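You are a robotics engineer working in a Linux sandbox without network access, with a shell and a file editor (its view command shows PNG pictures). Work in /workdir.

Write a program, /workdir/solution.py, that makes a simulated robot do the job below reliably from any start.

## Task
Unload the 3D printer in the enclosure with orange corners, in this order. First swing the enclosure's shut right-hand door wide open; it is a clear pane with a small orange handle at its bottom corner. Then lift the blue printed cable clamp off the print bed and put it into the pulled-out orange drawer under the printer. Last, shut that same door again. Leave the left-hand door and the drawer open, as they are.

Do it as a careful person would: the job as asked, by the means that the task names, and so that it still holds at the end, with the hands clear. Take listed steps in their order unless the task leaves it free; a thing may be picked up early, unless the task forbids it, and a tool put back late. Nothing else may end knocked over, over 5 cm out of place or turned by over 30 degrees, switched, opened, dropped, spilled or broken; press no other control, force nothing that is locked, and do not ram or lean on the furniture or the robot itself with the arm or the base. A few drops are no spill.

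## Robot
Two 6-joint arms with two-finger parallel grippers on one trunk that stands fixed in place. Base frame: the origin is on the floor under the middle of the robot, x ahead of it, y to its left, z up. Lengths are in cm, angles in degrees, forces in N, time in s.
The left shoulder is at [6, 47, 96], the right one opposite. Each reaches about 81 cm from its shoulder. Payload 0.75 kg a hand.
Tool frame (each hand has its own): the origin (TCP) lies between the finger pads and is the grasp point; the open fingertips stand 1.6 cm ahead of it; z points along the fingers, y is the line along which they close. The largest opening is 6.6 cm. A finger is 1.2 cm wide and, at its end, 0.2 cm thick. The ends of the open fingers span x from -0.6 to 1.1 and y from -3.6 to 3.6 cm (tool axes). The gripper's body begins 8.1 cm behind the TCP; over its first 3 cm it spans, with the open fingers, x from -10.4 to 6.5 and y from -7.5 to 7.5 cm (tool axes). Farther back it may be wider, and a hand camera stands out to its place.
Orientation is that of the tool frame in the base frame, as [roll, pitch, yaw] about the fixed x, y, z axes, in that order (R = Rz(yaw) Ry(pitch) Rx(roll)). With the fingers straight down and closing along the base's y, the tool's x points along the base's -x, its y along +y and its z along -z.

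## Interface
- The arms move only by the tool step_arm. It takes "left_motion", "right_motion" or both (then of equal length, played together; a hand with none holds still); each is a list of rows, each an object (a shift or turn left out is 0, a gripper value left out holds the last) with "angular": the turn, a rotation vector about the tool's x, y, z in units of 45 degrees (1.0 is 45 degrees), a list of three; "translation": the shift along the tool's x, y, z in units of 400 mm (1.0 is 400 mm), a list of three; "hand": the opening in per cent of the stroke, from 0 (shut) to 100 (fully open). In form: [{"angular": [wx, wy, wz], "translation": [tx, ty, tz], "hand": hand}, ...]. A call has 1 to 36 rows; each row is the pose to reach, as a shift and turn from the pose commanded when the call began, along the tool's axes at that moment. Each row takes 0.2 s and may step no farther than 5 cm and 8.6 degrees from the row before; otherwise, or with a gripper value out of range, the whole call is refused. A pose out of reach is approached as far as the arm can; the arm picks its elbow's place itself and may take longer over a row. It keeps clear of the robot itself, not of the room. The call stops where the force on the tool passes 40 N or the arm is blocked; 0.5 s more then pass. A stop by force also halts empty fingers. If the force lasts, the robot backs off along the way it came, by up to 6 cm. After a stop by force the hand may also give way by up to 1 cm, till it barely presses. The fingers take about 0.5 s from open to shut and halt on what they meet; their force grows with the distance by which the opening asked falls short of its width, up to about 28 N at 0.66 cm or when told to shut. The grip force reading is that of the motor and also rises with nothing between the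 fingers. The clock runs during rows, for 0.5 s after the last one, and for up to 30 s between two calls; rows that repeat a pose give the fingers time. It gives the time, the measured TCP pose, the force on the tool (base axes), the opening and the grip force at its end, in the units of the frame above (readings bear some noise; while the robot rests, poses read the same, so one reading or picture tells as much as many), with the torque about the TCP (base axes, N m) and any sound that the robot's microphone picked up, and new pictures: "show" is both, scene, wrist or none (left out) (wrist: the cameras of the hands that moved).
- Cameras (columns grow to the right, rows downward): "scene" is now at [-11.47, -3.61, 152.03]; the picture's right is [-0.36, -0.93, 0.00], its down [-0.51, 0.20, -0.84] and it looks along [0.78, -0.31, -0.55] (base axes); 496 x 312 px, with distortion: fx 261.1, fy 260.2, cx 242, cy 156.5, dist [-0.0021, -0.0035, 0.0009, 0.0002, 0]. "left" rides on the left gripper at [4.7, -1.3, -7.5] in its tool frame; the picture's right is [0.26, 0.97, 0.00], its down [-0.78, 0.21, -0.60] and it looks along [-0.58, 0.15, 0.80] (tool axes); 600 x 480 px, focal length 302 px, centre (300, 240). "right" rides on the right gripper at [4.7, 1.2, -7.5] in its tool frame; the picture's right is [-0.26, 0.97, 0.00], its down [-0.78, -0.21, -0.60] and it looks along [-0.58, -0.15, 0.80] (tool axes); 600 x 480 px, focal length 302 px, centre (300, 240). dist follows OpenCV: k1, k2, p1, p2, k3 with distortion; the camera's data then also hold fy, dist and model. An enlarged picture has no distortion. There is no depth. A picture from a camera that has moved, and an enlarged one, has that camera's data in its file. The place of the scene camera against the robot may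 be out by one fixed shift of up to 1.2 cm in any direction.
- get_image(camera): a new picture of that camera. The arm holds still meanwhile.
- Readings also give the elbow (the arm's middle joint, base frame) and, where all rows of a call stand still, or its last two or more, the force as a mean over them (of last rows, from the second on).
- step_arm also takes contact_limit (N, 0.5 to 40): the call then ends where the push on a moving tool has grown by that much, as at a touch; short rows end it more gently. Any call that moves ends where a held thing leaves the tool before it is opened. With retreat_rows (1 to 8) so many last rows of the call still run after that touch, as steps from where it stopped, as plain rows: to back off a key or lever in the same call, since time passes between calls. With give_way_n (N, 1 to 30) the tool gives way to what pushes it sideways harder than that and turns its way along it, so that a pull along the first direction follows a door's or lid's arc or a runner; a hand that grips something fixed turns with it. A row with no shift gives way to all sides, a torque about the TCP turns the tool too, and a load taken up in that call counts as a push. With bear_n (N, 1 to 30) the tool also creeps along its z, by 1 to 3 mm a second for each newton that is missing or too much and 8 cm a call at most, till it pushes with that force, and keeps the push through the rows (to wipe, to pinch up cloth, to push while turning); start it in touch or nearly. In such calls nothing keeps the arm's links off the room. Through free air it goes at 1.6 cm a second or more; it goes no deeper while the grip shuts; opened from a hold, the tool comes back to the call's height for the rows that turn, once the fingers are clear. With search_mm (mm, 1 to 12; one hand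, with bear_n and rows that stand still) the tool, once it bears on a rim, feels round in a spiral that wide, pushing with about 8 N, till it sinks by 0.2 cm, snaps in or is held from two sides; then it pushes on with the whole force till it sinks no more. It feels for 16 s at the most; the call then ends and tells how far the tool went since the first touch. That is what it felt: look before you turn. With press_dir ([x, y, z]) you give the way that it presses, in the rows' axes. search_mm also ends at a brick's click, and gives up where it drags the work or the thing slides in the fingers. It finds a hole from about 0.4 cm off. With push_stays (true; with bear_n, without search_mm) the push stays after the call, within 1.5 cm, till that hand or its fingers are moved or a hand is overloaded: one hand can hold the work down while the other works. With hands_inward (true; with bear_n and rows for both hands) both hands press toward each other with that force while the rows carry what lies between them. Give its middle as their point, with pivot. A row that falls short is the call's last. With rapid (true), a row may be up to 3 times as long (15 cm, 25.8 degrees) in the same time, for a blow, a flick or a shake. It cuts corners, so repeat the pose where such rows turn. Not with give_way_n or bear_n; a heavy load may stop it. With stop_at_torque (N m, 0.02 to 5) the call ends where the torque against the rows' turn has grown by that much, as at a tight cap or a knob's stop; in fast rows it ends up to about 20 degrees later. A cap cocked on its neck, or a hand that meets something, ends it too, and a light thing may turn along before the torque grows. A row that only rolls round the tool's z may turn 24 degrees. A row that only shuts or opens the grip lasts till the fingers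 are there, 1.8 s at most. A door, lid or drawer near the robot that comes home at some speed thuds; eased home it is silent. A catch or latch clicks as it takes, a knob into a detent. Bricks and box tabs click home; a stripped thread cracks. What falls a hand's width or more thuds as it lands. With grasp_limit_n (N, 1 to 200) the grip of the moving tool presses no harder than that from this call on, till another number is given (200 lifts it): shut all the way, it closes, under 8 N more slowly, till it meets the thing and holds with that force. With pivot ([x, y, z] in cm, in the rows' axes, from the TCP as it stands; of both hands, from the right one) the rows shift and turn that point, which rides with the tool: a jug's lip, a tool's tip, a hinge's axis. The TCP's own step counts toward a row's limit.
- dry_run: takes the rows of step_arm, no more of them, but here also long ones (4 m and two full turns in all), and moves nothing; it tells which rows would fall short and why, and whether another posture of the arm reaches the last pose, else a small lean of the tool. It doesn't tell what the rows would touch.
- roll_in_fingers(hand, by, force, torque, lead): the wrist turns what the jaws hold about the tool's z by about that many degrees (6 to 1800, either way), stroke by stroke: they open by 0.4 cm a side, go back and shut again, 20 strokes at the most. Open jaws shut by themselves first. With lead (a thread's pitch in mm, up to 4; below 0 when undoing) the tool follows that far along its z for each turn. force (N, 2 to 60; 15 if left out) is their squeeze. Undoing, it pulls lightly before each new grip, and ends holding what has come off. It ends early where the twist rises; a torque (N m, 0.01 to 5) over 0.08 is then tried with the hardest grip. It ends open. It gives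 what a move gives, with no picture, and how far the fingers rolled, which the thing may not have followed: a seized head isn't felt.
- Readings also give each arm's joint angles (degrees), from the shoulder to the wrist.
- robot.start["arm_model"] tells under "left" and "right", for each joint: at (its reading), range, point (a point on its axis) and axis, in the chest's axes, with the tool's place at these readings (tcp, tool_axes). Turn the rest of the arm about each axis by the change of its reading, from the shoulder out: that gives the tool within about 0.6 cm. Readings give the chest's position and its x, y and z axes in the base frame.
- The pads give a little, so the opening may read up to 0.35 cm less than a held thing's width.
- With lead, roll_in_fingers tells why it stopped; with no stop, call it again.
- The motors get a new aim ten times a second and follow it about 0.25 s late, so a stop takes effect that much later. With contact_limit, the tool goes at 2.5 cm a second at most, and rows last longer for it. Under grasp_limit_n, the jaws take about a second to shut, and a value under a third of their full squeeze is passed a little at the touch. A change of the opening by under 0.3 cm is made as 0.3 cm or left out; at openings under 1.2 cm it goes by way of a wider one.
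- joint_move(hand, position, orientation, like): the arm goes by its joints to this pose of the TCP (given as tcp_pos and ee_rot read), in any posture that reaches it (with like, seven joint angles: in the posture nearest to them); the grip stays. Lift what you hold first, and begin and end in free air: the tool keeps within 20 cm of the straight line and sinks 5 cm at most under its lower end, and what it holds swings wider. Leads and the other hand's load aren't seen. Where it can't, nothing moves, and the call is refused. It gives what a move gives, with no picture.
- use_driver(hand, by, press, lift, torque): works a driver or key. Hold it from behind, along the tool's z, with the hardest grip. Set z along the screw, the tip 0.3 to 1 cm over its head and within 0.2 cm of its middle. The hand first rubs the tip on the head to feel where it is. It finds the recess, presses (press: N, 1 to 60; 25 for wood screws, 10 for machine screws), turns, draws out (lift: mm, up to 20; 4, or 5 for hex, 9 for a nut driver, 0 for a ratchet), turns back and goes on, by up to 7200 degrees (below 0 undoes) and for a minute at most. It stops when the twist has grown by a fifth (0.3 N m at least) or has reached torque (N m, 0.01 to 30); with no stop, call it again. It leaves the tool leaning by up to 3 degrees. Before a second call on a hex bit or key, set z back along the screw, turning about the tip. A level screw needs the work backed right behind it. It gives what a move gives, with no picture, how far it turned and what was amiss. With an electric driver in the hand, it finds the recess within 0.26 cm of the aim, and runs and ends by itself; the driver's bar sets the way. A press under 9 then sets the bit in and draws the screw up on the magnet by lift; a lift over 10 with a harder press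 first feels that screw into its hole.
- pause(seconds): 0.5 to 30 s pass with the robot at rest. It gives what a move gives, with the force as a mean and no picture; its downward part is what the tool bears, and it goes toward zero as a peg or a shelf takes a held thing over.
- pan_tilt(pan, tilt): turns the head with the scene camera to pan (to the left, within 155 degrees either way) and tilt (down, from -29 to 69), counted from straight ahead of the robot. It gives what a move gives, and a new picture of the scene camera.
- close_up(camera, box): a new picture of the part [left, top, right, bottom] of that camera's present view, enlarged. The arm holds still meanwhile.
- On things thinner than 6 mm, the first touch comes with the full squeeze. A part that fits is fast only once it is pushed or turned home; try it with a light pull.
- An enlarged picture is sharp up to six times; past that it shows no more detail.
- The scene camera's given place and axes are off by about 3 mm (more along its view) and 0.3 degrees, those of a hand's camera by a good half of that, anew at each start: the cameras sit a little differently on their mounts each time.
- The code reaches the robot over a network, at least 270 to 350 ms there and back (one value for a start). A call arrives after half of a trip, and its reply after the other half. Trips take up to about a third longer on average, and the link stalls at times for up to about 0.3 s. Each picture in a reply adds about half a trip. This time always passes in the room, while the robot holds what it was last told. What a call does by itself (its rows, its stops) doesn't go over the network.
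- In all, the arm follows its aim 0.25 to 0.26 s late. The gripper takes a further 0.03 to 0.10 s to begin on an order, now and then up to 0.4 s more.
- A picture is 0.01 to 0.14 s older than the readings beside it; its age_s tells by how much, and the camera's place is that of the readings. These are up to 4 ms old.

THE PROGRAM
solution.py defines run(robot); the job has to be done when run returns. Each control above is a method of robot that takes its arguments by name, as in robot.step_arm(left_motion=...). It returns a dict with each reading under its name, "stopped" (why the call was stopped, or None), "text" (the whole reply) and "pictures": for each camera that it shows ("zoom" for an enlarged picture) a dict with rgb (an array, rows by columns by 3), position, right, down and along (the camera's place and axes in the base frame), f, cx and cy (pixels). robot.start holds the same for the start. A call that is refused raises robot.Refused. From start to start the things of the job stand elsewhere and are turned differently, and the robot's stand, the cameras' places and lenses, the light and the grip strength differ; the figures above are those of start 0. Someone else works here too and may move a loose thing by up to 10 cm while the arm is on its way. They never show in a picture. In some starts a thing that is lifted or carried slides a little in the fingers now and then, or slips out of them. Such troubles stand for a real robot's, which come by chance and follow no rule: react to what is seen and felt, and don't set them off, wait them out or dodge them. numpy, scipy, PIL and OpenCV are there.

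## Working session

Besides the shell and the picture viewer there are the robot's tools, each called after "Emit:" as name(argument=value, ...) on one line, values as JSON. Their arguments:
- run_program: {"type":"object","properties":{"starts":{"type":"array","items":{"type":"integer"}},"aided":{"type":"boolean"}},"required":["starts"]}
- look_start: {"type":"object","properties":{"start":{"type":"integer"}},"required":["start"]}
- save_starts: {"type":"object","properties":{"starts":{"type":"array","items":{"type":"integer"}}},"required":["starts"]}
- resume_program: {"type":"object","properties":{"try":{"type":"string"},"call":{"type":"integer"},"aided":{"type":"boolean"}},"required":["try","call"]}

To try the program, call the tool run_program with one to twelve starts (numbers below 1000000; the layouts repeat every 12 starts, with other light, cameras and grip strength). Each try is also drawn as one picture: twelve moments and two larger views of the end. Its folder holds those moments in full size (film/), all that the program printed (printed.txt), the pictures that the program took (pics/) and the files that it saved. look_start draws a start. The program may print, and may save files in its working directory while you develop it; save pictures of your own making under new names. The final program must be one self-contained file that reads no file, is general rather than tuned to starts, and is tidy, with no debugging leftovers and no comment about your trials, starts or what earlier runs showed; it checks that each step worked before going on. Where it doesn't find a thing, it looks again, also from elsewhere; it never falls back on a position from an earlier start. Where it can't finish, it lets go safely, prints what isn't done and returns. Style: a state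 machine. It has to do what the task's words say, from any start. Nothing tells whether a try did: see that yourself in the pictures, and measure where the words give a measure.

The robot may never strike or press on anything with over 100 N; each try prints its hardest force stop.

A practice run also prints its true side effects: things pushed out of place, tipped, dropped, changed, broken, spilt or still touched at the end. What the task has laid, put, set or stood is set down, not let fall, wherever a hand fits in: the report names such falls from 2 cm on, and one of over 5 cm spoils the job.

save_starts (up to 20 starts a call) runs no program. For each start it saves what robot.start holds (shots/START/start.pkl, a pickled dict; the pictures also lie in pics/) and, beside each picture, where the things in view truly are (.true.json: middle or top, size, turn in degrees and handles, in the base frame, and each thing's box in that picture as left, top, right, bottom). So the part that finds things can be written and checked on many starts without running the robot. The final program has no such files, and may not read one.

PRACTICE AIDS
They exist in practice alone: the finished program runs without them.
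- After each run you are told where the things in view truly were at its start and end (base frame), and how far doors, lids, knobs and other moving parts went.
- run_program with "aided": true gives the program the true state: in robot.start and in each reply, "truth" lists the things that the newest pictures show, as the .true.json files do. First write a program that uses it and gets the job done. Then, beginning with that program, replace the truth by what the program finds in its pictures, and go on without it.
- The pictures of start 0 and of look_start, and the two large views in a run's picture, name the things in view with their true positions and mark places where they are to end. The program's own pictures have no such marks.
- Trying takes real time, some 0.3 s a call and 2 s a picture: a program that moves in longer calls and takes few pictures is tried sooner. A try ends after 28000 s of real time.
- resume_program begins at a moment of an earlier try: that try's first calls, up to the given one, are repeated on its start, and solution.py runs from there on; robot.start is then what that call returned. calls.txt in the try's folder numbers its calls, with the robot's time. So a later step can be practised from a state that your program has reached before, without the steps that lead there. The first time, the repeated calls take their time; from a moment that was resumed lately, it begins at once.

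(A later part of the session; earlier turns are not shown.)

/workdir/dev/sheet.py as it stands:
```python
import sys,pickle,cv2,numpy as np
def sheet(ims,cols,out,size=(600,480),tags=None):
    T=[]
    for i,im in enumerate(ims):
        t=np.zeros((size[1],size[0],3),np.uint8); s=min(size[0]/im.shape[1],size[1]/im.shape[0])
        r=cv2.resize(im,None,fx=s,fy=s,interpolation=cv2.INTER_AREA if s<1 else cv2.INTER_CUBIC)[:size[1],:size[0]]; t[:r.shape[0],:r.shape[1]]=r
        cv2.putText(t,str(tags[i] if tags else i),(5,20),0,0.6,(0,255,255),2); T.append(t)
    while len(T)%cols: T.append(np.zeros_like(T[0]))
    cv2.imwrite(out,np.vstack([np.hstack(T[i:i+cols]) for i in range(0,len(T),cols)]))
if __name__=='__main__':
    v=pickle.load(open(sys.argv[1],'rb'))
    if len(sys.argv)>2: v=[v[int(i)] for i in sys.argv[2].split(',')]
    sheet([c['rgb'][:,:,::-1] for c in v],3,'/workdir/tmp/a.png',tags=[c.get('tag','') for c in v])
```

```bash
cd /workdir/dev && python show.py 56:329:51,65,79,80,81,91 2>/dev/null; python show.py 56:329 51,65,79,80,81,91; grep -E '  clamp ' ../runs/056_start329/log.txt | awk '$1>=227 && $1<=400' | cut -c1-170
```

```text
  227   clamp [ 12.64  23.17   6.5  160.  ] -> [ 13.11  23.03   6.5  160.03] overlap 0.78 -> 0.87  TRUE clamp [13.1 23.   7.5] yaw -18 tilt 0 door 127.8
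  243   clamp [ 13.11  23.03   6.5  160.03] -> [ 13.13  23.22   6.7  159.78] overlap 0.66 -> 0.76  TRUE clamp [13.1 23.   7.5] yaw -18 tilt 0 door 127.8
  246   clamp [ 13.13  23.22   6.7  159.78] -> [ 13.39  23.24   6.64 159.28] overlap 0.76 -> 0.76  TRUE clamp [13.1 23.   7.5] yaw -18 tilt 0 door 127.8
  275   clamp [ 11.48  24.09   6.5  160.  ] -> [ 11.87  23.97   6.5  162.89] overlap 0.77 -> 0.87  TRUE clamp [11.9 23.9  7.5] yaw -15 tilt 0 door 127.8
  293   clamp [ 11.87  23.97   6.5  162.89] -> [ 11.85  24.23   6.57 162.7 ] overlap 0.67 -> 0.78  TRUE clamp [11.9 23.9  7.5] yaw -15 tilt 0 door 127.8
  296   clamp [ 11.85  24.23   6.57 162.7 ] -> [ 12.04  24.1    6.52 163.38] overlap 0.39 -> 0.41  TRUE clamp [11.9 23.9  7.5] yaw -15 tilt 0 door 127.8
  320   clamp [  9.44  24.6    6.5  170.  ] -> [  9.85  24.53   6.5  168.31] overlap 0.79 -> 0.88  TRUE clamp [ 9.9 24.5  7.5] yaw -11 tilt 0 door 127.8
  341   clamp [  9.85  24.53   6.5  168.31] -> [  9.76  24.63   6.75 168.57] overlap 0.69 -> 0.75  TRUE clamp [ 9.9 24.5  7.5] yaw -11 tilt 0 door 127.8
  343   clamp [  9.76  24.63   6.75 168.57] -> [  9.46  24.74   6.82 168.25] overlap 0.72 -> 0.76  TRUE clamp [ 9.9 24.5  7.5] yaw -11 tilt 0 door 127.8
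  371   clamp [  9.28  24.5    6.5  170.  ] -> [  9.8  24.4   6.5 168. ] overlap 0.76 -> 0.88  TRUE clamp [ 9.8 24.4  7.5] yaw -12 tilt 0 door 127.8
  386   clamp [  9.8  24.4   6.5 168. ] -> [  9.97  24.47   6.6  167.42] overlap 0.68 -> 0.75  TRUE clamp [ 9.8 24.4  7.5] yaw -12 tilt 0 door 127.8
  391   clamp [  9.97  24.47   6.6  167.42] -> [ 10.01  24.46   6.56 167.26] overlap 0.75 -> 0.77  TRUE clamp [ 9.8 24.4  7.5] yaw -12 tilt 0 door 127.8
```

View /workdir/tmp/a.png

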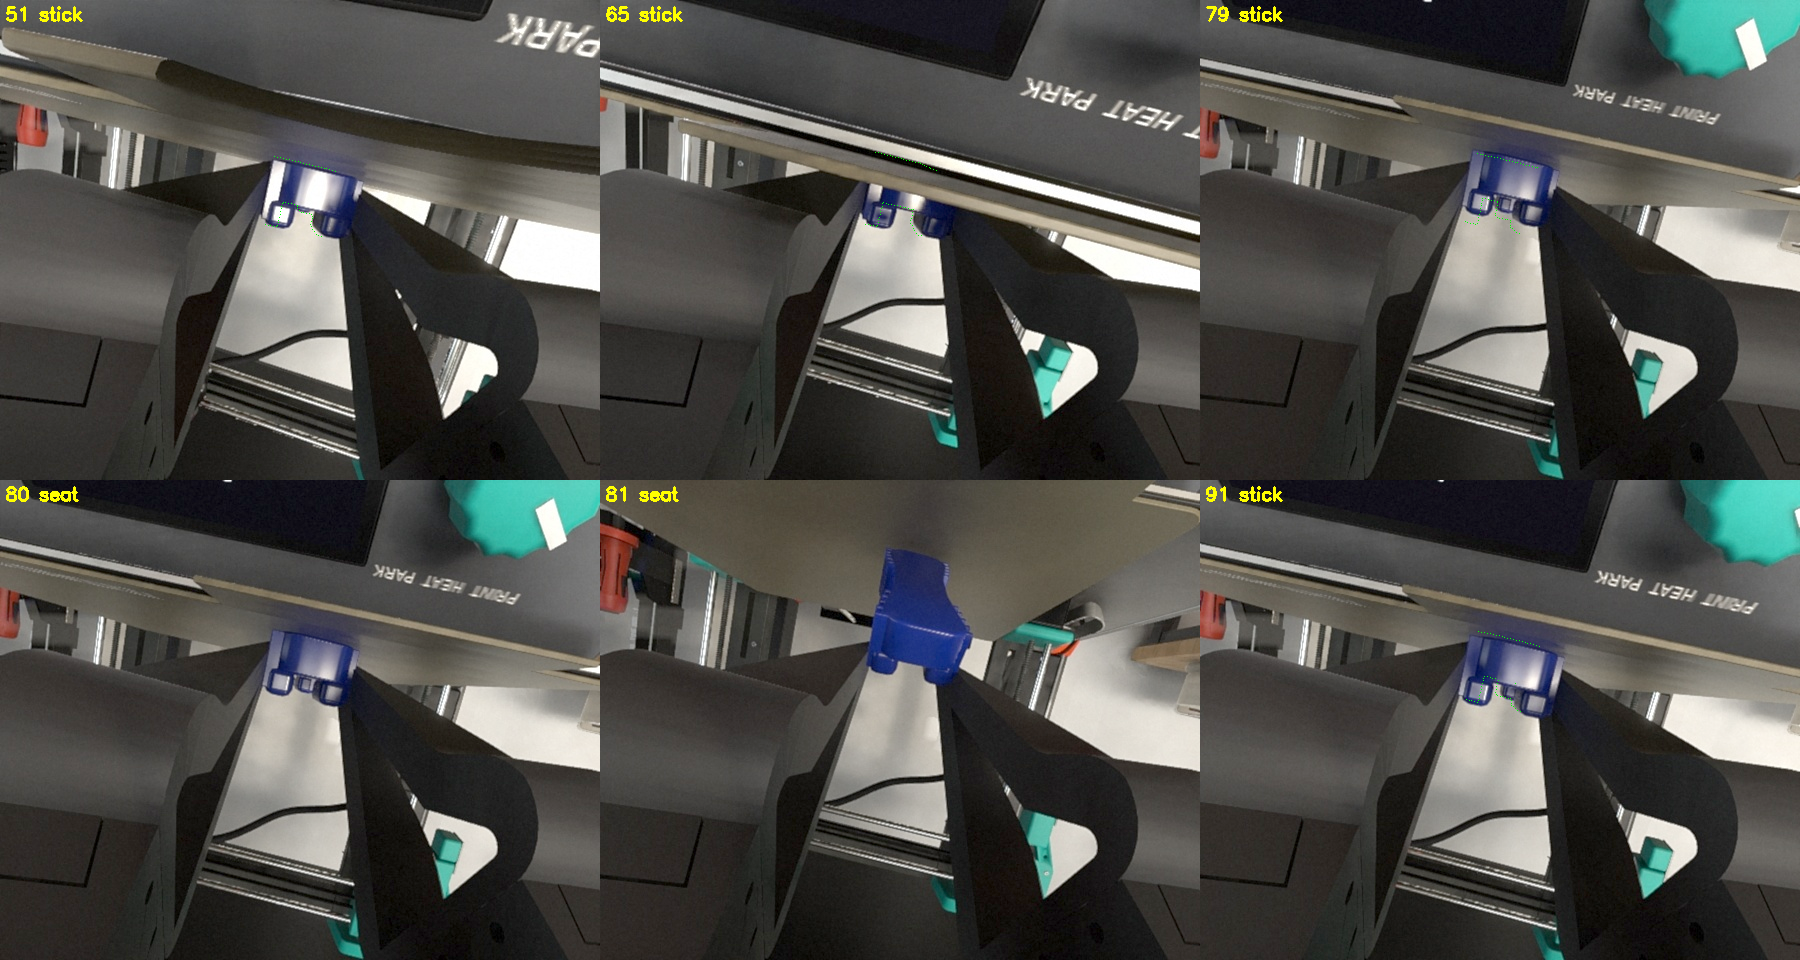

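```bash
cd /workdir/dev; ls; cat build.sh; wc -l p*.py; cat p6.py
```

```text
ba.pkl
bak1
bak2
build.sh
c1.py
c10.py
c11.py
c12.py
c2.py
c3.py
c4.py
c5.py
c6.py
c7.py
c8.py
c9.py
d1.py
d2.py
d3.py
d4.py
dbg.py
e1.py
e2.py
e3.py
e4.py
e5.py
e50.py
e51.py
e52.py
e6.py
e60.py
e61.py
e62.py
e63.py
e64.py
e65.py
e7.py
ed.py
f1.py
fits.pkl
force.py
g0.py
g1.py
g2.py
g3.py
g4.py
g5.py
g6.py
grips.py
h1.py
h2.py
h3.py
h4.py
lib.py
mk.sh
model.py
old_p1.py
old_p5.py
p1.py
p2.py
p3.py
p4.py
p5.py
p6.py
r1.py
r2.py
r3.py
r4.py
r5.py
s1.py
s2.py
s3.py
s4.py
s5.py
sheet.py
show.py
sol.py
sol_a.py
sol_b.py
sol_old.py
t1.py
t10.py
t11.py
t12.py
t13.py
t14.py
t15.py
t16.py
t17.py
t2.py
t3.py
t4.py
t5.py
t6.py
t7.py
t8.py
t9.py
v1.py
v2.py
v3.py
v4.py
vis.py
x_drag.py
x_elbow.py
x_resume.py
#!/bin/bash
cd /workdir/dev; cat $(ls p[1-9].py) > sol.py; cat sol.py "$@" > ../solution.py
  293 p1.py
  423 p2.py
  331 p3.py
  301 p4.py
  126 p5.py
  324 p6.py
 1798 total


# -------------------------------------------------------------------------------------- the job

HANDOVER, WIDE_OPEN = 60.0, 128.0                       # angles of the door
HANDLE_WIDTHS, CLAMP_WIDTHS = (0.35, 2.2), (1.2, 4.4)   # what the gripper reads when it holds them
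SQUARE_WIDTHS = (1.2, 2.55)                             # wider, it has the clamp by the corners
SQUARE_SKEW = 12                                        # more, and it is squeezed toward the tips
MOST_SKEW = 32                                          # more, and a squeeze may shoot it out
TURNING_OPENING = 3.1                                   # turns the clamp without a squeeze


class State(enum.Enum):
    SURVEY = enum.auto()
    CHOOSE_STEP = enum.auto()
    PULL_DOOR = enum.auto()
    WIDEN_DOOR = enum.auto()
    FIND_CLAMP = enum.auto()
    PICK_CLAMP = enum.auto()
    DRAG_CLAMP = enum.auto()
    LIFT_CLAMP = enum.auto()
    STOW_CLAMP = enum.auto()
    SWING_BACK = enum.auto()
    PRESS_HOME = enum.auto()
    RECOVER = enum.auto()
    GIVE_UP = enum.auto()
    DONE = enum.auto()


class Job:
    """The state machine. Each state is a method that does its step and gives the next state."""

    MOST_VISITS = {State.SURVEY: 3, State.PULL_DOOR: 5, State.WIDEN_DOOR: 4, State.FIND_CLAMP: 18,
                   State.PICK_CLAMP: 14, State.DRAG_CLAMP: 6, State.STOW_CLAMP: 6,
                   State.SWING_BACK: 4, State.PRESS_HOME: 5, State.RECOVER: 14}
    MOST_FAILED_SEARCHES = 3

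    def __init__(self, robot):
        self.robot, self.station, self.room = robot, None, None
        self.visits, self.setbacks = collections.Counter(), collections.Counter()
        self.opened = self.holding = self.set_down = self.stowed = False
        self.clamp = self.grasp = self.placement = None

    def step(self, state):
        self.visits[state] += 1
        if self.visits[state] > self.MOST_VISITS.get(state, np.inf):
            return State.GIVE_UP
        for arm in self.station.arms if self.station else []:
            arm.doubt = 0.15 * max(self.setbacks[state] - 1, 0)
        try:
            return getattr(self, state.name.lower())()
        except (Setback, self.robot.Refused) as trouble:
            self.setbacks[state] += 1
            print(f"Setback in {state.name}: {trouble}")
            return State.RECOVER if self.station else State.SURVEY

    def survey(self):
        self.station = Station(self.robot)
        self.room = self.station.room
        return State.CHOOSE_STEP

    def choose_step(self):
        door = self.room.door
        if self.stowed:
            if door > 0:
                return State.SWING_BACK if door > HANDOVER + 15 else State.PRESS_HOME
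            self.station.rest()
            print("Done: the clamp is in the drawer and the door is shut." if self.set_down else
                  "The door is shut and the clamp is in the drawer, but it was not set down there.")
            return State.DONE
        if door < (WIDE_OPEN - 8 if self.visits[State.WIDEN_DOOR] < 2 else 100):
            return State.PULL_DOOR if door < HANDOVER - 15 else State.WIDEN_DOOR
        self.opened = True
        return State.FIND_CLAMP

    # The door

    def approach_door(self, hold, end, opening):
        """Plan a swing, and bring the hand to where it stands off the door."""
        swing = best_swing(self.station.arms, hold, self.room.door, end)
        arm = self.station.employ(swing.arm)
        arm.grip(opening)
        arm.go(arm.reach(*swing.pose(self.room.door, 1.0)))
        return arm, swing

    def swing_door(self, swing, end, pace):
        arm, start = swing.arm, self.room.door
        arc = arm.reach(*swing.pose(np.linspace(start, end, int(abs(end - start) / 3) + 2)[1:]))
        try:
            arm.follow([arm.q, *arc], pace, touching=True)
        finally:
            self.room.door = swing.hold.angle(*arm.pose(arm.q))

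    def leave_door(self, swing):
        swing.arm.grip(swing.hold.opening)
        swing.arm.glide(*swing.pose(self.room.door, 1.0), pace=1.5, within=0.8)

    def pull_door(self):
        """Pinch the handle, draw the door out of its catch and swing it half open."""
        station, room = self.station, self.room
        arm, swing = self.approach_door(PINCH, HANDOVER, 4.0)
        for away, opening in ((0.4, 4.0), (0.0, 2.6)):
            view = station.sight()
            if room.door > 0:
                room.door = refine_door(view, room.door, station.scenery())
            elif not station.sighted:
                raise Setback("the hand's camera does not make out the handle")
            arm.grip(opening)
            arm.glide(*swing.pose(room.door, away), touching=away == 0)
        arm.grip(0)
        if not arm.holds(HANDLE_WIDTHS):
            raise Setback("the fingers have missed the handle")
        if room.door < 3:
            self.undo_catch(arm)
        self.swing_door(swing, HANDOVER, 1.2)
        if not arm.holds(HANDLE_WIDTHS):
            raise Setback("the handle has slipped out of the fingers")
        self.leave_door(swing)
        station.measure_door()
        return State.CHOOSE_STEP

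    def undo_catch(self, arm):
        """Pull harder and harder until the door gives."""
        start = PINCH.angle(*arm.pose(arm.q))
        for force in np.arange(6, 36, 2.5):
            arm.bear(arm.q, -force)
            gained = PINCH.angle(*arm.pose(arm.q)) - start
            if gained > 2.6:
                self.room.door += gained
                return
        raise Setback("the door's catch does not give")

    def lead_door(self, end):
        """Take the pane's free edge loosely between the fingers and walk it round."""
        arm, swing = self.approach_door(CAGE, end, FULL_OPENING)
        arm.glide(*swing.pose(self.room.door), pace=1.5, within=0.8)
        arm.grip(2.8)
        self.swing_door(swing, end, 2.0)
        self.leave_door(swing)

    def widen_door(self):
        self.lead_door(WIDE_OPEN)
        self.station.rest()
        self.station.measure_door()
        return State.CHOOSE_STEP

    def swing_back(self):
        self.lead_door(HANDOVER - 5)
        self.station.measure_door()
        return State.CHOOSE_STEP

    def press_home(self):
        """Push the door to with the fingertips, then press harder and harder until it clicks."""
        arm, swing = self.approach_door(PUSH, 0.0, 0.0)
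        arm.glide(*swing.pose(self.room.door, 0.3), pace=1.5, within=0.8)
        if self.room.door > 10:
            self.swing_door(swing, 8.0, 2.0)
        clicks, home = arm.clicks, arm.reach(*swing.pose(0.0))
        self.swing_door(swing, 1.0, 0.5)
        for force in range(4, 35, 3):
            if arm.clicks > clicks:
                break
            arm.bear(home, force)
        self.room.door = 0.0
        self.leave_door(swing)
        self.station.rest()
        self.station.measure_door()
        return State.CHOOSE_STEP

    # The clamp

    def find_clamp(self):
        if self.setbacks[State.FIND_CLAMP] >= self.MOST_FAILED_SEARCHES:
            return State.GIVE_UP
        self.room.clamp_balls = NO_BALLS
        self.station.rest()
        self.clamp = self.station.find_clamp()
        self.stowed = self.clamp[2] < DRAWER_FLOOR_Z + 2
        if self.stowed:
            return State.CHOOSE_STEP
        self.room.clamp_balls = clamp_balls(self.clamp)
        self.station.measure_drawer()
        return State.PICK_CLAMP

    def spot_clamp(self):
        """Correct the clamp's pose by the camera of the hand that is close to it."""
        view = self.station.sight()
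        seen = refine_clamp(view, self.clamp, (0.6, 0.6, 0.6, 0.1, 0.1, 3), search=True)
        if clamp_overlap(view, seen) < 0.33 or np.linalg.norm((seen - self.clamp)[:3]) > 1.8:
            raise Setback("the clamp is no longer where it was")
        self.clamp = seen

    def pick_clamp(self):
        """Take hold of the clamp. One that lies askew is only turned, to be taken afresh."""
        grasp = best_plan(Grasp(arm, self.clamp) for arm in self.station.arms)
        if not np.isfinite(grasp.score):
            return State.DRAG_CLAMP
        self.grasp, self.placement = grasp, Placement(grasp)
        arm = self.station.employ(grasp.arm)
        arm.grip(grasp.opening)
        arm.go(arm.reach(*grasp.pose(self.clamp, 1.0)))
        for away in (0.45, 0.0):
            self.spot_clamp()
            arm.glide(*grasp.pose(self.clamp, away), within=0.5, touching=away == 0)
        tcp, rot = grasp.pose(self.clamp)
        short = (arm.pose(arm.q)[0] - tcp)[2]
        if short > 0.35:
            arm.glide(tcp - short * UP, rot, touching=True)
        arm.grip(TURNING_OPENING if self.choosy() and abs(grasp.skew) > MOST_SKEW else 0)
        if arm.width <= CLAMP_WIDTHS[0]:
            raise Setback("the fingers have missed the clamp")
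        square = arm.holds(SQUARE_WIDTHS) and abs(grasp.skew) <= SQUARE_SKEW
        if not (square if self.choosy() else arm.holds(CLAMP_WIDTHS)):
            return self.leave_clamp()
        self.holding, arm.load, self.room.clamp_balls = True, grasp.load(), NO_BALLS
        return State.LIFT_CLAMP

    def choosy(self):
        """Whether there are tries enough left to turn down a poor grip."""
        return self.visits[State.PICK_CLAMP] < 10

    def leave_clamp(self):
        self.let_go(self.grasp.opening)
        self.station.arm.glide(*self.grasp.pose(self.clamp, 1.0), within=0.8)
        return State.FIND_CLAMP

    def lift_clamp(self):
        """Lift the clamp if it sits well in the fingers. If it slides, set it down again."""
        arm = self.station.arm
        seated, seat = arm.look(), self.grasp.seat(self.clamp)
        if self.choosy() and clamp_sticks_out(seated, seat):
            print("The fingers have only the clamp's edge; it is taken afresh.")
            return self.leave_clamp()
        arm.glide(*self.grasp.lifted(self.clamp), within=0.8)
        self.check_grip()
        if not self.choosy() or clamp_stays(seated, seat, arm.look()):
            return State.STOW_CLAMP
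        print("The clamp has slid in the fingers; it is set down to be taken afresh.")
        arm.glide(*self.grasp.pose(self.clamp), touching=True)
        return self.leave_clamp()

    def drag_clamp(self):
        """Draw a clamp that lies too far in for a good grasp closer, along the bed."""
        drag = best_plan(Drag(arm, self.clamp) for arm in self.station.arms)
        if not np.isfinite(drag.score):
            raise Setback("neither hand can get at the clamp")
        arm = self.station.employ(drag.arm)
        arm.grip(drag.opening)
        arm.go(arm.reach(*drag.pose(self.clamp, 0, 2.5)))
        self.spot_clamp()
        arm.glide(*drag.pose(self.clamp, 0, 1.2), within=0.5)
        arm.glide(*drag.pose(self.clamp, 0, -drag.press), pace=0.7, touching=True)
        arm.grip(0)
        arm.glide(*drag.pose(self.clamp, 1, -drag.press), pace=0.7, touching=True)
        arm.grip(drag.opening)
        arm.glide(*drag.pose(self.clamp, 1, 3.0), within=0.8)
        return State.FIND_CLAMP

    def check_grip(self):
        if not self.station.arm.holds(CLAMP_WIDTHS):
            raise Setback("the clamp has slipped out of the fingers")

    def stow_clamp(self):
        """Carry the clamp over the drawer, lower it on to the floor and let go."""
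        arm, placement = self.station.arm, self.placement
        self.check_grip()
        arm.go(arm.reach(*placement.pose(1, 6.5)))
        self.check_grip()
        self.station.sight()
        arm.glide(*placement.pose(1, 6.5), within=0.5)
        arm.glide(*placement.pose(1, 1.0), touching=True)
        self.check_grip()
        arc = [arm.reach(*placement.pose(tilted)) for tilted in np.linspace(1, 0, 5)]
        arm.follow([arm.q, *arc], 0.6, touching=True)
        self.set_down = arm.holds(CLAMP_WIDTHS)
        self.let_go(arm.width + 0.8)
        arm.glide(*placement.pose(0, 6.5), within=0.8)
        return State.FIND_CLAMP

    def let_go(self, opening):
        self.station.arm.grip(opening)
        self.holding, self.station.arm.load = False, NO_BALLS

    # Trouble

    def back_off(self):
        """Open the fingers a little and draw them back out of whatever they are at."""
        arm = self.station.arm
        self.let_go(min(max(arm.opening, arm.width + 1.5), FULL_OPENING))
        if arm.clearance(arm.q[None], arm.opening)[0] < 1.5:
            tcp, rot = arm.pose(arm.q)
            arm.glide(tcp - 4 * rot[:, 2] + UP, rot, touching=True)

    def recover(self):
        if self.holding and self.station.arm.holds(CLAMP_WIDTHS):
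            return State.STOW_CLAMP
        self.back_off()
        self.station.measure_door()
        if self.station.rest():
            self.station.measure_door()
        return State.CHOOSE_STEP

    def give_up(self):
        """Set down what is held, take the hand clear and say what is left undone."""
        if self.station:
            for action in (self.put_back, self.back_off, self.station.rest):
                with contextlib.suppress(Setback, self.robot.Refused):
                    action()
        steps = (("opening the door wide", self.opened), ("stowing the clamp", self.stowed),
                 ("shutting the door", False))
        print("Not done:", ", ".join(step for step, done in steps if not done))
        return State.DONE

    def put_back(self):
        if self.holding:
            arm = self.station.arm
            arm.go(arm.reach(*self.grasp.lifted(self.clamp)))
            arm.glide(*self.grasp.pose(self.clamp), touching=True)


def run(robot):
    job, state = Job(robot), State.SURVEY
    while state is not State.DONE:
        state = job.step(state)
```

```bash
cd /workdir/dev; cat p3.py
```

```text
# ------------------------------------------------------------------------------------ planning

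class Setback(Exception):
    """A step has not worked."""


def travel(a, b):
    """Roughly how far the hand moves between two postures."""
    return np.linalg.norm((b - a) * JOINT_LEVERS, axis=-1)


def densify(path, step=1.0):
    """The same joint path, with a posture at least every so many cm of travel."""
    pieces = [np.linspace(a, b, int(travel(a, b) / step) + 2)[1:] for a, b in zip(path, path[1:])]
    return np.concatenate([[path[0]], *pieces])


class Router:
    """Finds a joint path through free air by growing a random tree from each end."""

    def __init__(self, arm, start, goal, opening, margin):
        self.arm, self.opening, self.margin = arm, opening, margin
        self.ends = np.array([start, goal])
        self.end_gaps = arm.clearance(self.ends, opening)
        self.random = arm.random

    def free_part(self, a, b):
        """The postures from a toward b up to the first tight one, and whether b is reached."""
        q = densify([a, b], 1.5)
        near_ends = self.end_gaps - 0.2 + 0.12 * travel(q[:, None], self.ends)
        free = self.arm.clearance(q, self.opening) >= np.minimum(self.margin, near_ends.min(1))
        return (q, True) if free.all() else (q[:free.argmin()], False)

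    def grow(self, tree, target):
        nearest = travel(np.array([branch[-1] for branch in tree]), target).argmin()
        part, whole = self.free_part(tree[nearest][-1], target)
        for posture in [*part[5:-1:5], *part[-1:]] if whole or len(part) > 1 else []:
            tree.append([*tree[nearest], posture])
        return whole

    def target(self, tree, count):
        """A posture to grow toward: by turns anywhere round the ends, and close to the tree."""
        if count % 4 < 2:
            spread = vec(30, 40, 40, 40, 40, 40) * min(0.3 + count / 100, 1.5)
            return self.random.uniform(np.maximum(self.ends.min(0) - spread, self.arm.low),
                                       np.minimum(self.ends.max(0) + spread, self.arm.high))
        branch = tree[self.random.integers(len(tree))]
        return np.clip(self.random.normal(branch[-1], vec(20, 8, 12, 25, 15, 25)),
                       self.arm.low, self.arm.high)

    def search(self, rounds):
        if self.free_part(*self.ends)[1]:
            return list(self.ends)
        trees = [[[end]] for end in self.ends]
        for count in range(rounds):
            grown, other = trees[count % 2], trees[1 - count % 2]
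            self.grow(grown, self.target(grown, count))
            if self.grow(other, grown[-1][-1]):
                return self.shorten(trees[0][-1] + trees[1][-1][-2::-1])
        return None

    def shorten(self, path):
        for _ in range(60):
            steps = np.sort(self.random.uniform(0, len(path) - 1, 2))
            i, j = steps.astype(int)
            a, b = (path[k] + (path[k + 1] - path[k]) * (s - k) for k, s in zip((i, j), steps))
            if i < j and self.free_part(a, b)[1]:
                path = [*path[:i + 1], a, b, *path[j + 1:]]
        return path


def route(arm, start, goal, opening):
    """A joint path between two postures that keeps as well clear of things as it can."""
    for margin, rounds in ((3.2, 400), (2.2, 800), (1.4, 1600)):
        path = Router(arm, start, goal, opening, margin).search(rounds)
        if path is not None:
            return path
    raise Setback("there is no free way for the arm")


def smoothness(q):
    """A penalty for paths (along the first axis) on which a joint has to whirl."""
    jump = np.abs(np.diff(q, axis=0)).max((0, -1))
    return np.nan_to_num(np.maximum(jump - 15, 0) / 10, nan=np.inf)


class Hold:
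    """A way of working the door.

    Its settings are the hand's slant to the door, its dip, its roll and its height.
    """

    def __init__(self, point, facing, contact, opening, retreat, slants, dips, rolls, heights):
        self.point, self.facing, self.contact = point, facing, contact
        self.opening, self.retreat = opening, retreat
        first, last, *rest = grid(slants, slants, dips, rolls, heights)
        self.choices = np.array([[first, *rest], [last, *rest]]).transpose(2, 0, 1)

    def pose(self, angle, setting, away=0.0):
        """The tool's pose with the door at this angle; away is 1 where it stands off."""
        slant, dip, roll, height = np.moveaxis(setting, -1, 0)
        rot, door = aim(angle + self.facing + slant, dip, roll), turn(2, angle)
        point = self.point + np.multiply.outer(height, vec(0, 0, 1))
        point = point + np.multiply.outer(away, self.retreat)
        return apply(door, point) - apply(rot, self.contact), rot

    def angle(self, tcp, rot):
        """The door's angle when the tool works it from this pose."""
        x, y, _ = tcp + rot @ self.contact
        return np.degrees(np.arctan2(-x, y) - np.arctan2(-self.point[0], self.point[1]))


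PINCH = Hold(vec(-2.15, 20.9, 0), 0, vec(0.25, 0, 0.7), 3.2, vec(-4.5, 0, 1.0),
             range(-30, 31, 10), (14, 18, 22), (-90, 90), (0.74,))
CAGE = Hold(vec(0, 20.4, 0), -90, vec(0, 0, 0), FULL_OPENING, vec(0, 6.0, 0),
            range(-45, 46, 9), (5, 15, 27, 40), (0, 180), (6, 10, 15))
PUSH = Hold(vec(-0.1, 19.0, 0), 0, vec(0.25, 0, FINGERTIP), 0.0, vec(-4.0, 0, 0),
            range(-45, 46, 15), (15, 27, 40), (-90, 0, 90), (4, 8))


class Swing:
    """The best settings of a hold for turning the door from one angle to another."""

    def __init__(self, arm, hold, start, end):
        self.arm, self.hold, self.start, self.end = arm, hold, start, end
        count = int(abs(end - start) / 10) + 2
        share = np.r_[0, np.linspace(0, 1, count), 1][:, None]
        away = np.r_[1, np.zeros(count), 1][:, None]
        angles = start + (end - start) * share
        first, last = hold.choices.transpose(1, 0, 2)
        q = arm.solve(*hold.pose(angles, first + (last - first) * share[..., None], away))
        scores = arm.waver(-smoothness(q) - 0.008 * (np.abs(first[:, 0]) + np.abs(last[:, 0])))
        if hold is PINCH:
            scores -= 0.02 * np.abs(last - first)[:, 0]
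        usable = np.isfinite(scores)
        gaps = arm.clearance(q[:, usable], hold.opening, angles, working=True).min(0)
        bend = q[:, usable, 4].min(0)
        scores[usable] += np.minimum(gaps, 2.5) + np.minimum(bend - 30, 0) / 20
        self.score, self.settings = scores.max(), hold.choices[scores.argmax()]

    def pose(self, angle, away=0.0):
        share = np.clip((angle - self.start) / (self.end - self.start), 0, 1)
        first, last = self.settings
        return self.hold.pose(angle, first + np.multiply.outer(share, last - first), away)


def best_plan(plans):
    return max(plans, key=lambda plan: plan.score)


def best_swing(arms, hold, start, end):
    swing = best_plan(Swing(arm, hold, start, end) for arm in arms)
    if swing.score < -1.5:
        raise Setback("no arm can follow the door")
    return swing


CLAMP_BALLS = np.array([(x, 0, 0.9, 1.3) for x in (-2.3, -0.8, 0.8, 2.3)])
CLAMP_HALF_LENGTH = 3.47
GRASP_POINT = vec(-2.2, 0, 0)   # the clamp is taken by the ribbed end that is nearer to the hand
RELEASE_OPENING, DRAG_OPENING = 3.6, 4.4
UP = vec(0, 0, 1)


def clamp_balls(pose):
    """Balls round the clamp at each of these poses."""
    centres = pose[..., None, :3] + CLAMP_BALLS[:, :3] @ turn(2, -pose[..., 3])
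    return np.concatenate([centres, 0 * centres[..., :1] + CLAMP_BALLS[:, 3:]], -1)


def clamp_hold(pose, skew, dip):
    """The tool's pose with its fingertips beside the clamp's end, down at what it stands on."""
    rot = aim(pose[..., 3] + skew, dip)
    tcp = pose[..., :3] + apply(turn(2, pose[..., 3]), GRASP_POINT) - apply(rot, vec(0.3, 0, 0.8))
    tcp -= 0.7 * np.sin(np.radians(skew))[..., None] * rot[..., 1]
    tcp[..., 2] = pose[..., 2] - FINGERTIP * rot[..., 2, 2] + 1.1 * np.abs(rot[..., 2, 0])
    return tcp, rot


def stretch_penalty(q):
    return np.nan_to_num(np.maximum(40 - q[..., 2], 0) / 25 + np.maximum(30 - q[..., 4], 0) / 20)


class Grasp:
    """An arm's best way to take the clamp. Askew, the closing fingers turn it into line."""

    def __init__(self, arm, clamp):
        flip, skew, dip = grid((0, 180), range(-48, 49, 4), range(20, 81, 2))
        tcp, rot = clamp_hold(clamp + np.outer(flip, vec(0, 0, 0, 1)), skew, dip)
        self.back = np.clip((clamp[0] - 8) / 3, 0, 1)   # the lift stays over the bed
        q = arm.solve(np.array([tcp, self.above(tcp, rot), self.above(tcp, rot, self.back)]), rot)
        gaps = arm.clearance(q, 5.5, working=True).min(0)
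        scores = arm.waver(np.minimum(gaps, 1.8) - np.abs(skew) / 35 - np.abs(dip - 56) / 40
                           - stretch_penalty(q[0]))
        scores[gaps < 0.3] = -np.inf
        best = scores.argmax()
        self.arm, self.score = arm, scores[best]
        self.flip, self.skew, self.dip = flip[best], skew[best], dip[best]
        self.opening = min(5.0 + abs(self.skew) / 15, FULL_OPENING)

    @staticmethod
    def above(tcp, rot, back=1.0):
        return tcp - 2.5 * rot[..., 2] * vec(back, back, 1) + 3.0 * UP

    def pose(self, clamp, away=0.0):
        """The tool's pose with the clamp at this pose; away is 1 where it stands off."""
        tcp, rot = clamp_hold(clamp + vec(0, 0, 0, self.flip), self.skew, self.dip)
        return tcp + away * (self.above(tcp, rot) - tcp), rot

    def lifted(self, clamp):
        tcp, rot = self.pose(clamp)
        return self.above(tcp, rot, self.back), rot

    def seat(self, clamp):
        """The pose that the clamp should have, now that the fingers have closed on it."""
        pose = vec(0, 0, clamp[2], clamp[3] + self.flip + self.skew)
        pose[:2] = (self.arm.pose(self.arm.q)[0] - clamp_hold(pose, 0.0, self.dip)[0])[:2]
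        return pose

    def load(self):
        """Balls round the clamp once it is held, in the tool's frame."""
        tcp, rot = clamp_hold(np.zeros(4), 0.0, self.dip)
        return np.c_[(CLAMP_BALLS[:, :3] - tcp) @ rot, CLAMP_BALLS[:, 3]]


class Drag:
    """An arm's best way to draw the clamp closer along the bed, by its nearer end.

    In line with the clamp, the very tips of the fingers pinch that end. Across it, they stay shut
    and catch in the groove between its posts. It trails them, and so turns to point at the arm.
    """

    def __init__(self, arm, clamp):
        flip, skew, dip, roll = grid((0, 180), range(-88, 89, 4), range(14, 51, 2),
                                     range(-30, 31, 15))
        pinch = (np.abs(skew) <= 28) & (np.abs(roll) <= 15)
        homeward = (arm.room.from_base(arm.shoulder) - clamp[:3]) * vec(1, 1, 0)
        goal = clamp[:3] + 8.5 * homeward / np.linalg.norm(homeward)
        self.arm, self.goal = arm, np.clip(goal[:2], (7, 10), (26, 29))
        self.flip, self.height = flip, np.where(pinch, 0.9, 1.4)
        self.rot = aim(clamp[3] + flip + skew, dip, roll)
        way = [self.pose(clamp, 0, 2.5), self.pose(clamp, 0), self.pose(clamp, 1)]
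        q = np.array([arm.solve(*pose) for pose in way])
        gaps = np.full(len(flip), -np.inf)
        for usable, opening in ((pinch, DRAG_OPENING), (~pinch & (np.abs(skew) + dip > 62), 0.0)):
            gaps[usable] = arm.clearance(q[:, usable], opening, working=True).min(0)
        scores = arm.waver(np.minimum(gaps, 1.8) + np.minimum(gaps, 0.6) + 0.5 * pinch
                           + (dip - np.abs(roll)) / 60 - stretch_penalty(q[1]))
        scores[gaps < 0] = -np.inf
        best = scores.argmax()
        self.score, self.flip, self.height, self.rot = (
            values[best] for values in (scores, flip, self.height, self.rot))
        self.opening, self.press = (DRAG_OPENING, 0.3) if pinch[best] else (0.0, 2.0)

    def pose(self, clamp, drawn, lift=0.0):
        """The tool's pose at this share of the stroke."""
        start = clamp[:3] - 2.4 * turn(2, clamp[3] + self.flip)[..., 0]
        tip = start + drawn * (vec(*self.goal, clamp[2]) - start)
        tip[..., 2] += self.height + lift
        return tip - apply(self.rot, vec(1.1, 0, FINGERTIP)), self.rot


class Placement:
    """The best free spot in the drawer for the clamp, once it is held by this grasp.

    Where the hand has to be steeper there, the clamp's free end lands first and it tips level.
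    """

    def __init__(self, grasp):
        arm, room, held_dip = grasp.arm, grasp.arm.room, grasp.dip
        x, y, yaw = grid(np.arange(room.drawer_front + 2, -1.5, 0.75),
                         np.arange(DRAWER_Y[0] + 2, DRAWER_Y[1] - 1.9, 0.75), range(-120, 121, 8))
        spots = np.c_[x, y, 0 * x + DRAWER_FLOOR_Z, yaw]
        centres = clamp_balls(spots)[..., :3]
        tall = room.drawer_contents[room.drawer_contents[:, 3] > 0.6]
        gap = np.minimum(box_distance(centres, room.drawer_walls()), ball_distance(centres, tall))
        gap = np.minimum(gap, 0.5 - centres[..., 0]).min(1) - 1.3
        unevenness = 0.3 * np.clip(room.drawer_front + 4 - centres[..., 0].min(1), 0, 1)
        for ball in room.drawer_contents:
            overlap = np.clip(2.0 - ball_distance(centres, ball[None]).min(1), 0, 1)
            unevenness = np.maximum(unevenness, overlap * (ball[2] + ball[3] - DRAWER_FLOOR_Z))
        merit = 1.5 * np.minimum(gap, 1.2) - unevenness
        if gap.max() <= 0.3:
            raise Setback("there is no free spot in the drawer")
        spot, dip = grid(np.flatnonzero(gap > 0.3), range(28, 81, 4))
        spots, merit = spots[spot.astype(int)], merit[spot.astype(int)]
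        self.spot, self.dip, self.tilt = spots, dip, np.maximum(dip - held_dip, 0)
        way = [self.pose(0), self.pose(0, 3), self.pose(0, 6.5), self.pose(1), self.pose(1, 6.5)]
        q = np.array([arm.solve(*pose) for pose in way])
        scores = arm.waver(merit - np.abs(dip - held_dip) / 30 - stretch_penalty(q).max(0))
        scores[np.isnan(q).any((0, 2))] = -np.inf
        gaps = np.full(len(scores), np.inf)
        for postures in q:
            alive = np.isfinite(scores) & (gaps > 0.3)
            gaps[alive] = np.minimum(
                gaps[alive], arm.clearance(postures[alive], RELEASE_OPENING, working=True))
        scores = np.where(gaps > 0.3, scores + 1.5 * np.minimum(gaps, 1.5), -np.inf)
        if not np.isfinite(scores).any():
            raise Setback("the hand cannot get to a free spot in the drawer")
        best = scores.argmax()
        self.spot, self.dip, self.tilt = spots[best], dip[best], self.tilt[best]

    def pose(self, tilted, lift=0.0):
        """The tool's pose with the clamp at this share of its tilt, about its free end."""
        tcp, rot = clamp_hold(self.spot, 0 * self.dip, self.dip)
        lever = GRASP_POINT + vec(-CLAMP_HALF_LENGTH, 0, 0.9)
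        swing = turn(1, tilted * self.tilt) @ lever - lever
        return tcp + apply(turn(2, self.spot[..., 3]), swing) + (lift + 0.25) * UP, rot


def viewpoints(arm, target, height):
    """Postures in front of the enclosure that show a point to the hand's camera, the best first."""
    x, y, heading, dip = grid((-14, -11, -8), range(8, 36, 4), range(-60, 61, 10), (30, 45, 60, 75))
    tcp, rot = np.c_[x, y, 0 * x + height], aim(heading, dip)
    q = arm.solve(tcp, rot)
    line = apply(rot.transpose(0, 2, 1), target - tcp) - CAMERA_BALL[:3] * vec(1, 0, 1)
    astray = np.degrees(np.arccos(line @ vec(-0.34, 0, 0.94) / np.linalg.norm(line, axis=1)))
    gaps = arm.clearance(q, FULL_OPENING)
    scores = np.minimum(gaps, 3.5) - astray / 20 - np.abs(heading) / 60 - np.abs(q[:, 3]) / 90
    return [q[k] for k in np.argsort(-np.nan_to_num(scores, nan=-np.inf))[:24:8] if gaps[k] > 1.5]


def folded_posture(arm):
    """A posture that is out of the way of the door, of the other arm and of the head's view."""
    waist, shoulder, roll = grid(range(-60, 61, 10), (-55, -45, -35), (-90, -45, 0, 45, 90))
    q = np.c_[waist, shoulder, 70 - shoulder, 0 * roll, 0 * roll + 100, roll]
    gaps = np.min([arm.clearance(q, FULL_OPENING, door) for door in range(0, 131, 10)], axis=0)
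    return q[(np.minimum(gaps, 3.5) - 0.01 * np.abs(waist) - 0.002 * np.abs(roll)
              - 0.005 * np.abs(shoulder + 45)).argmax()]
```

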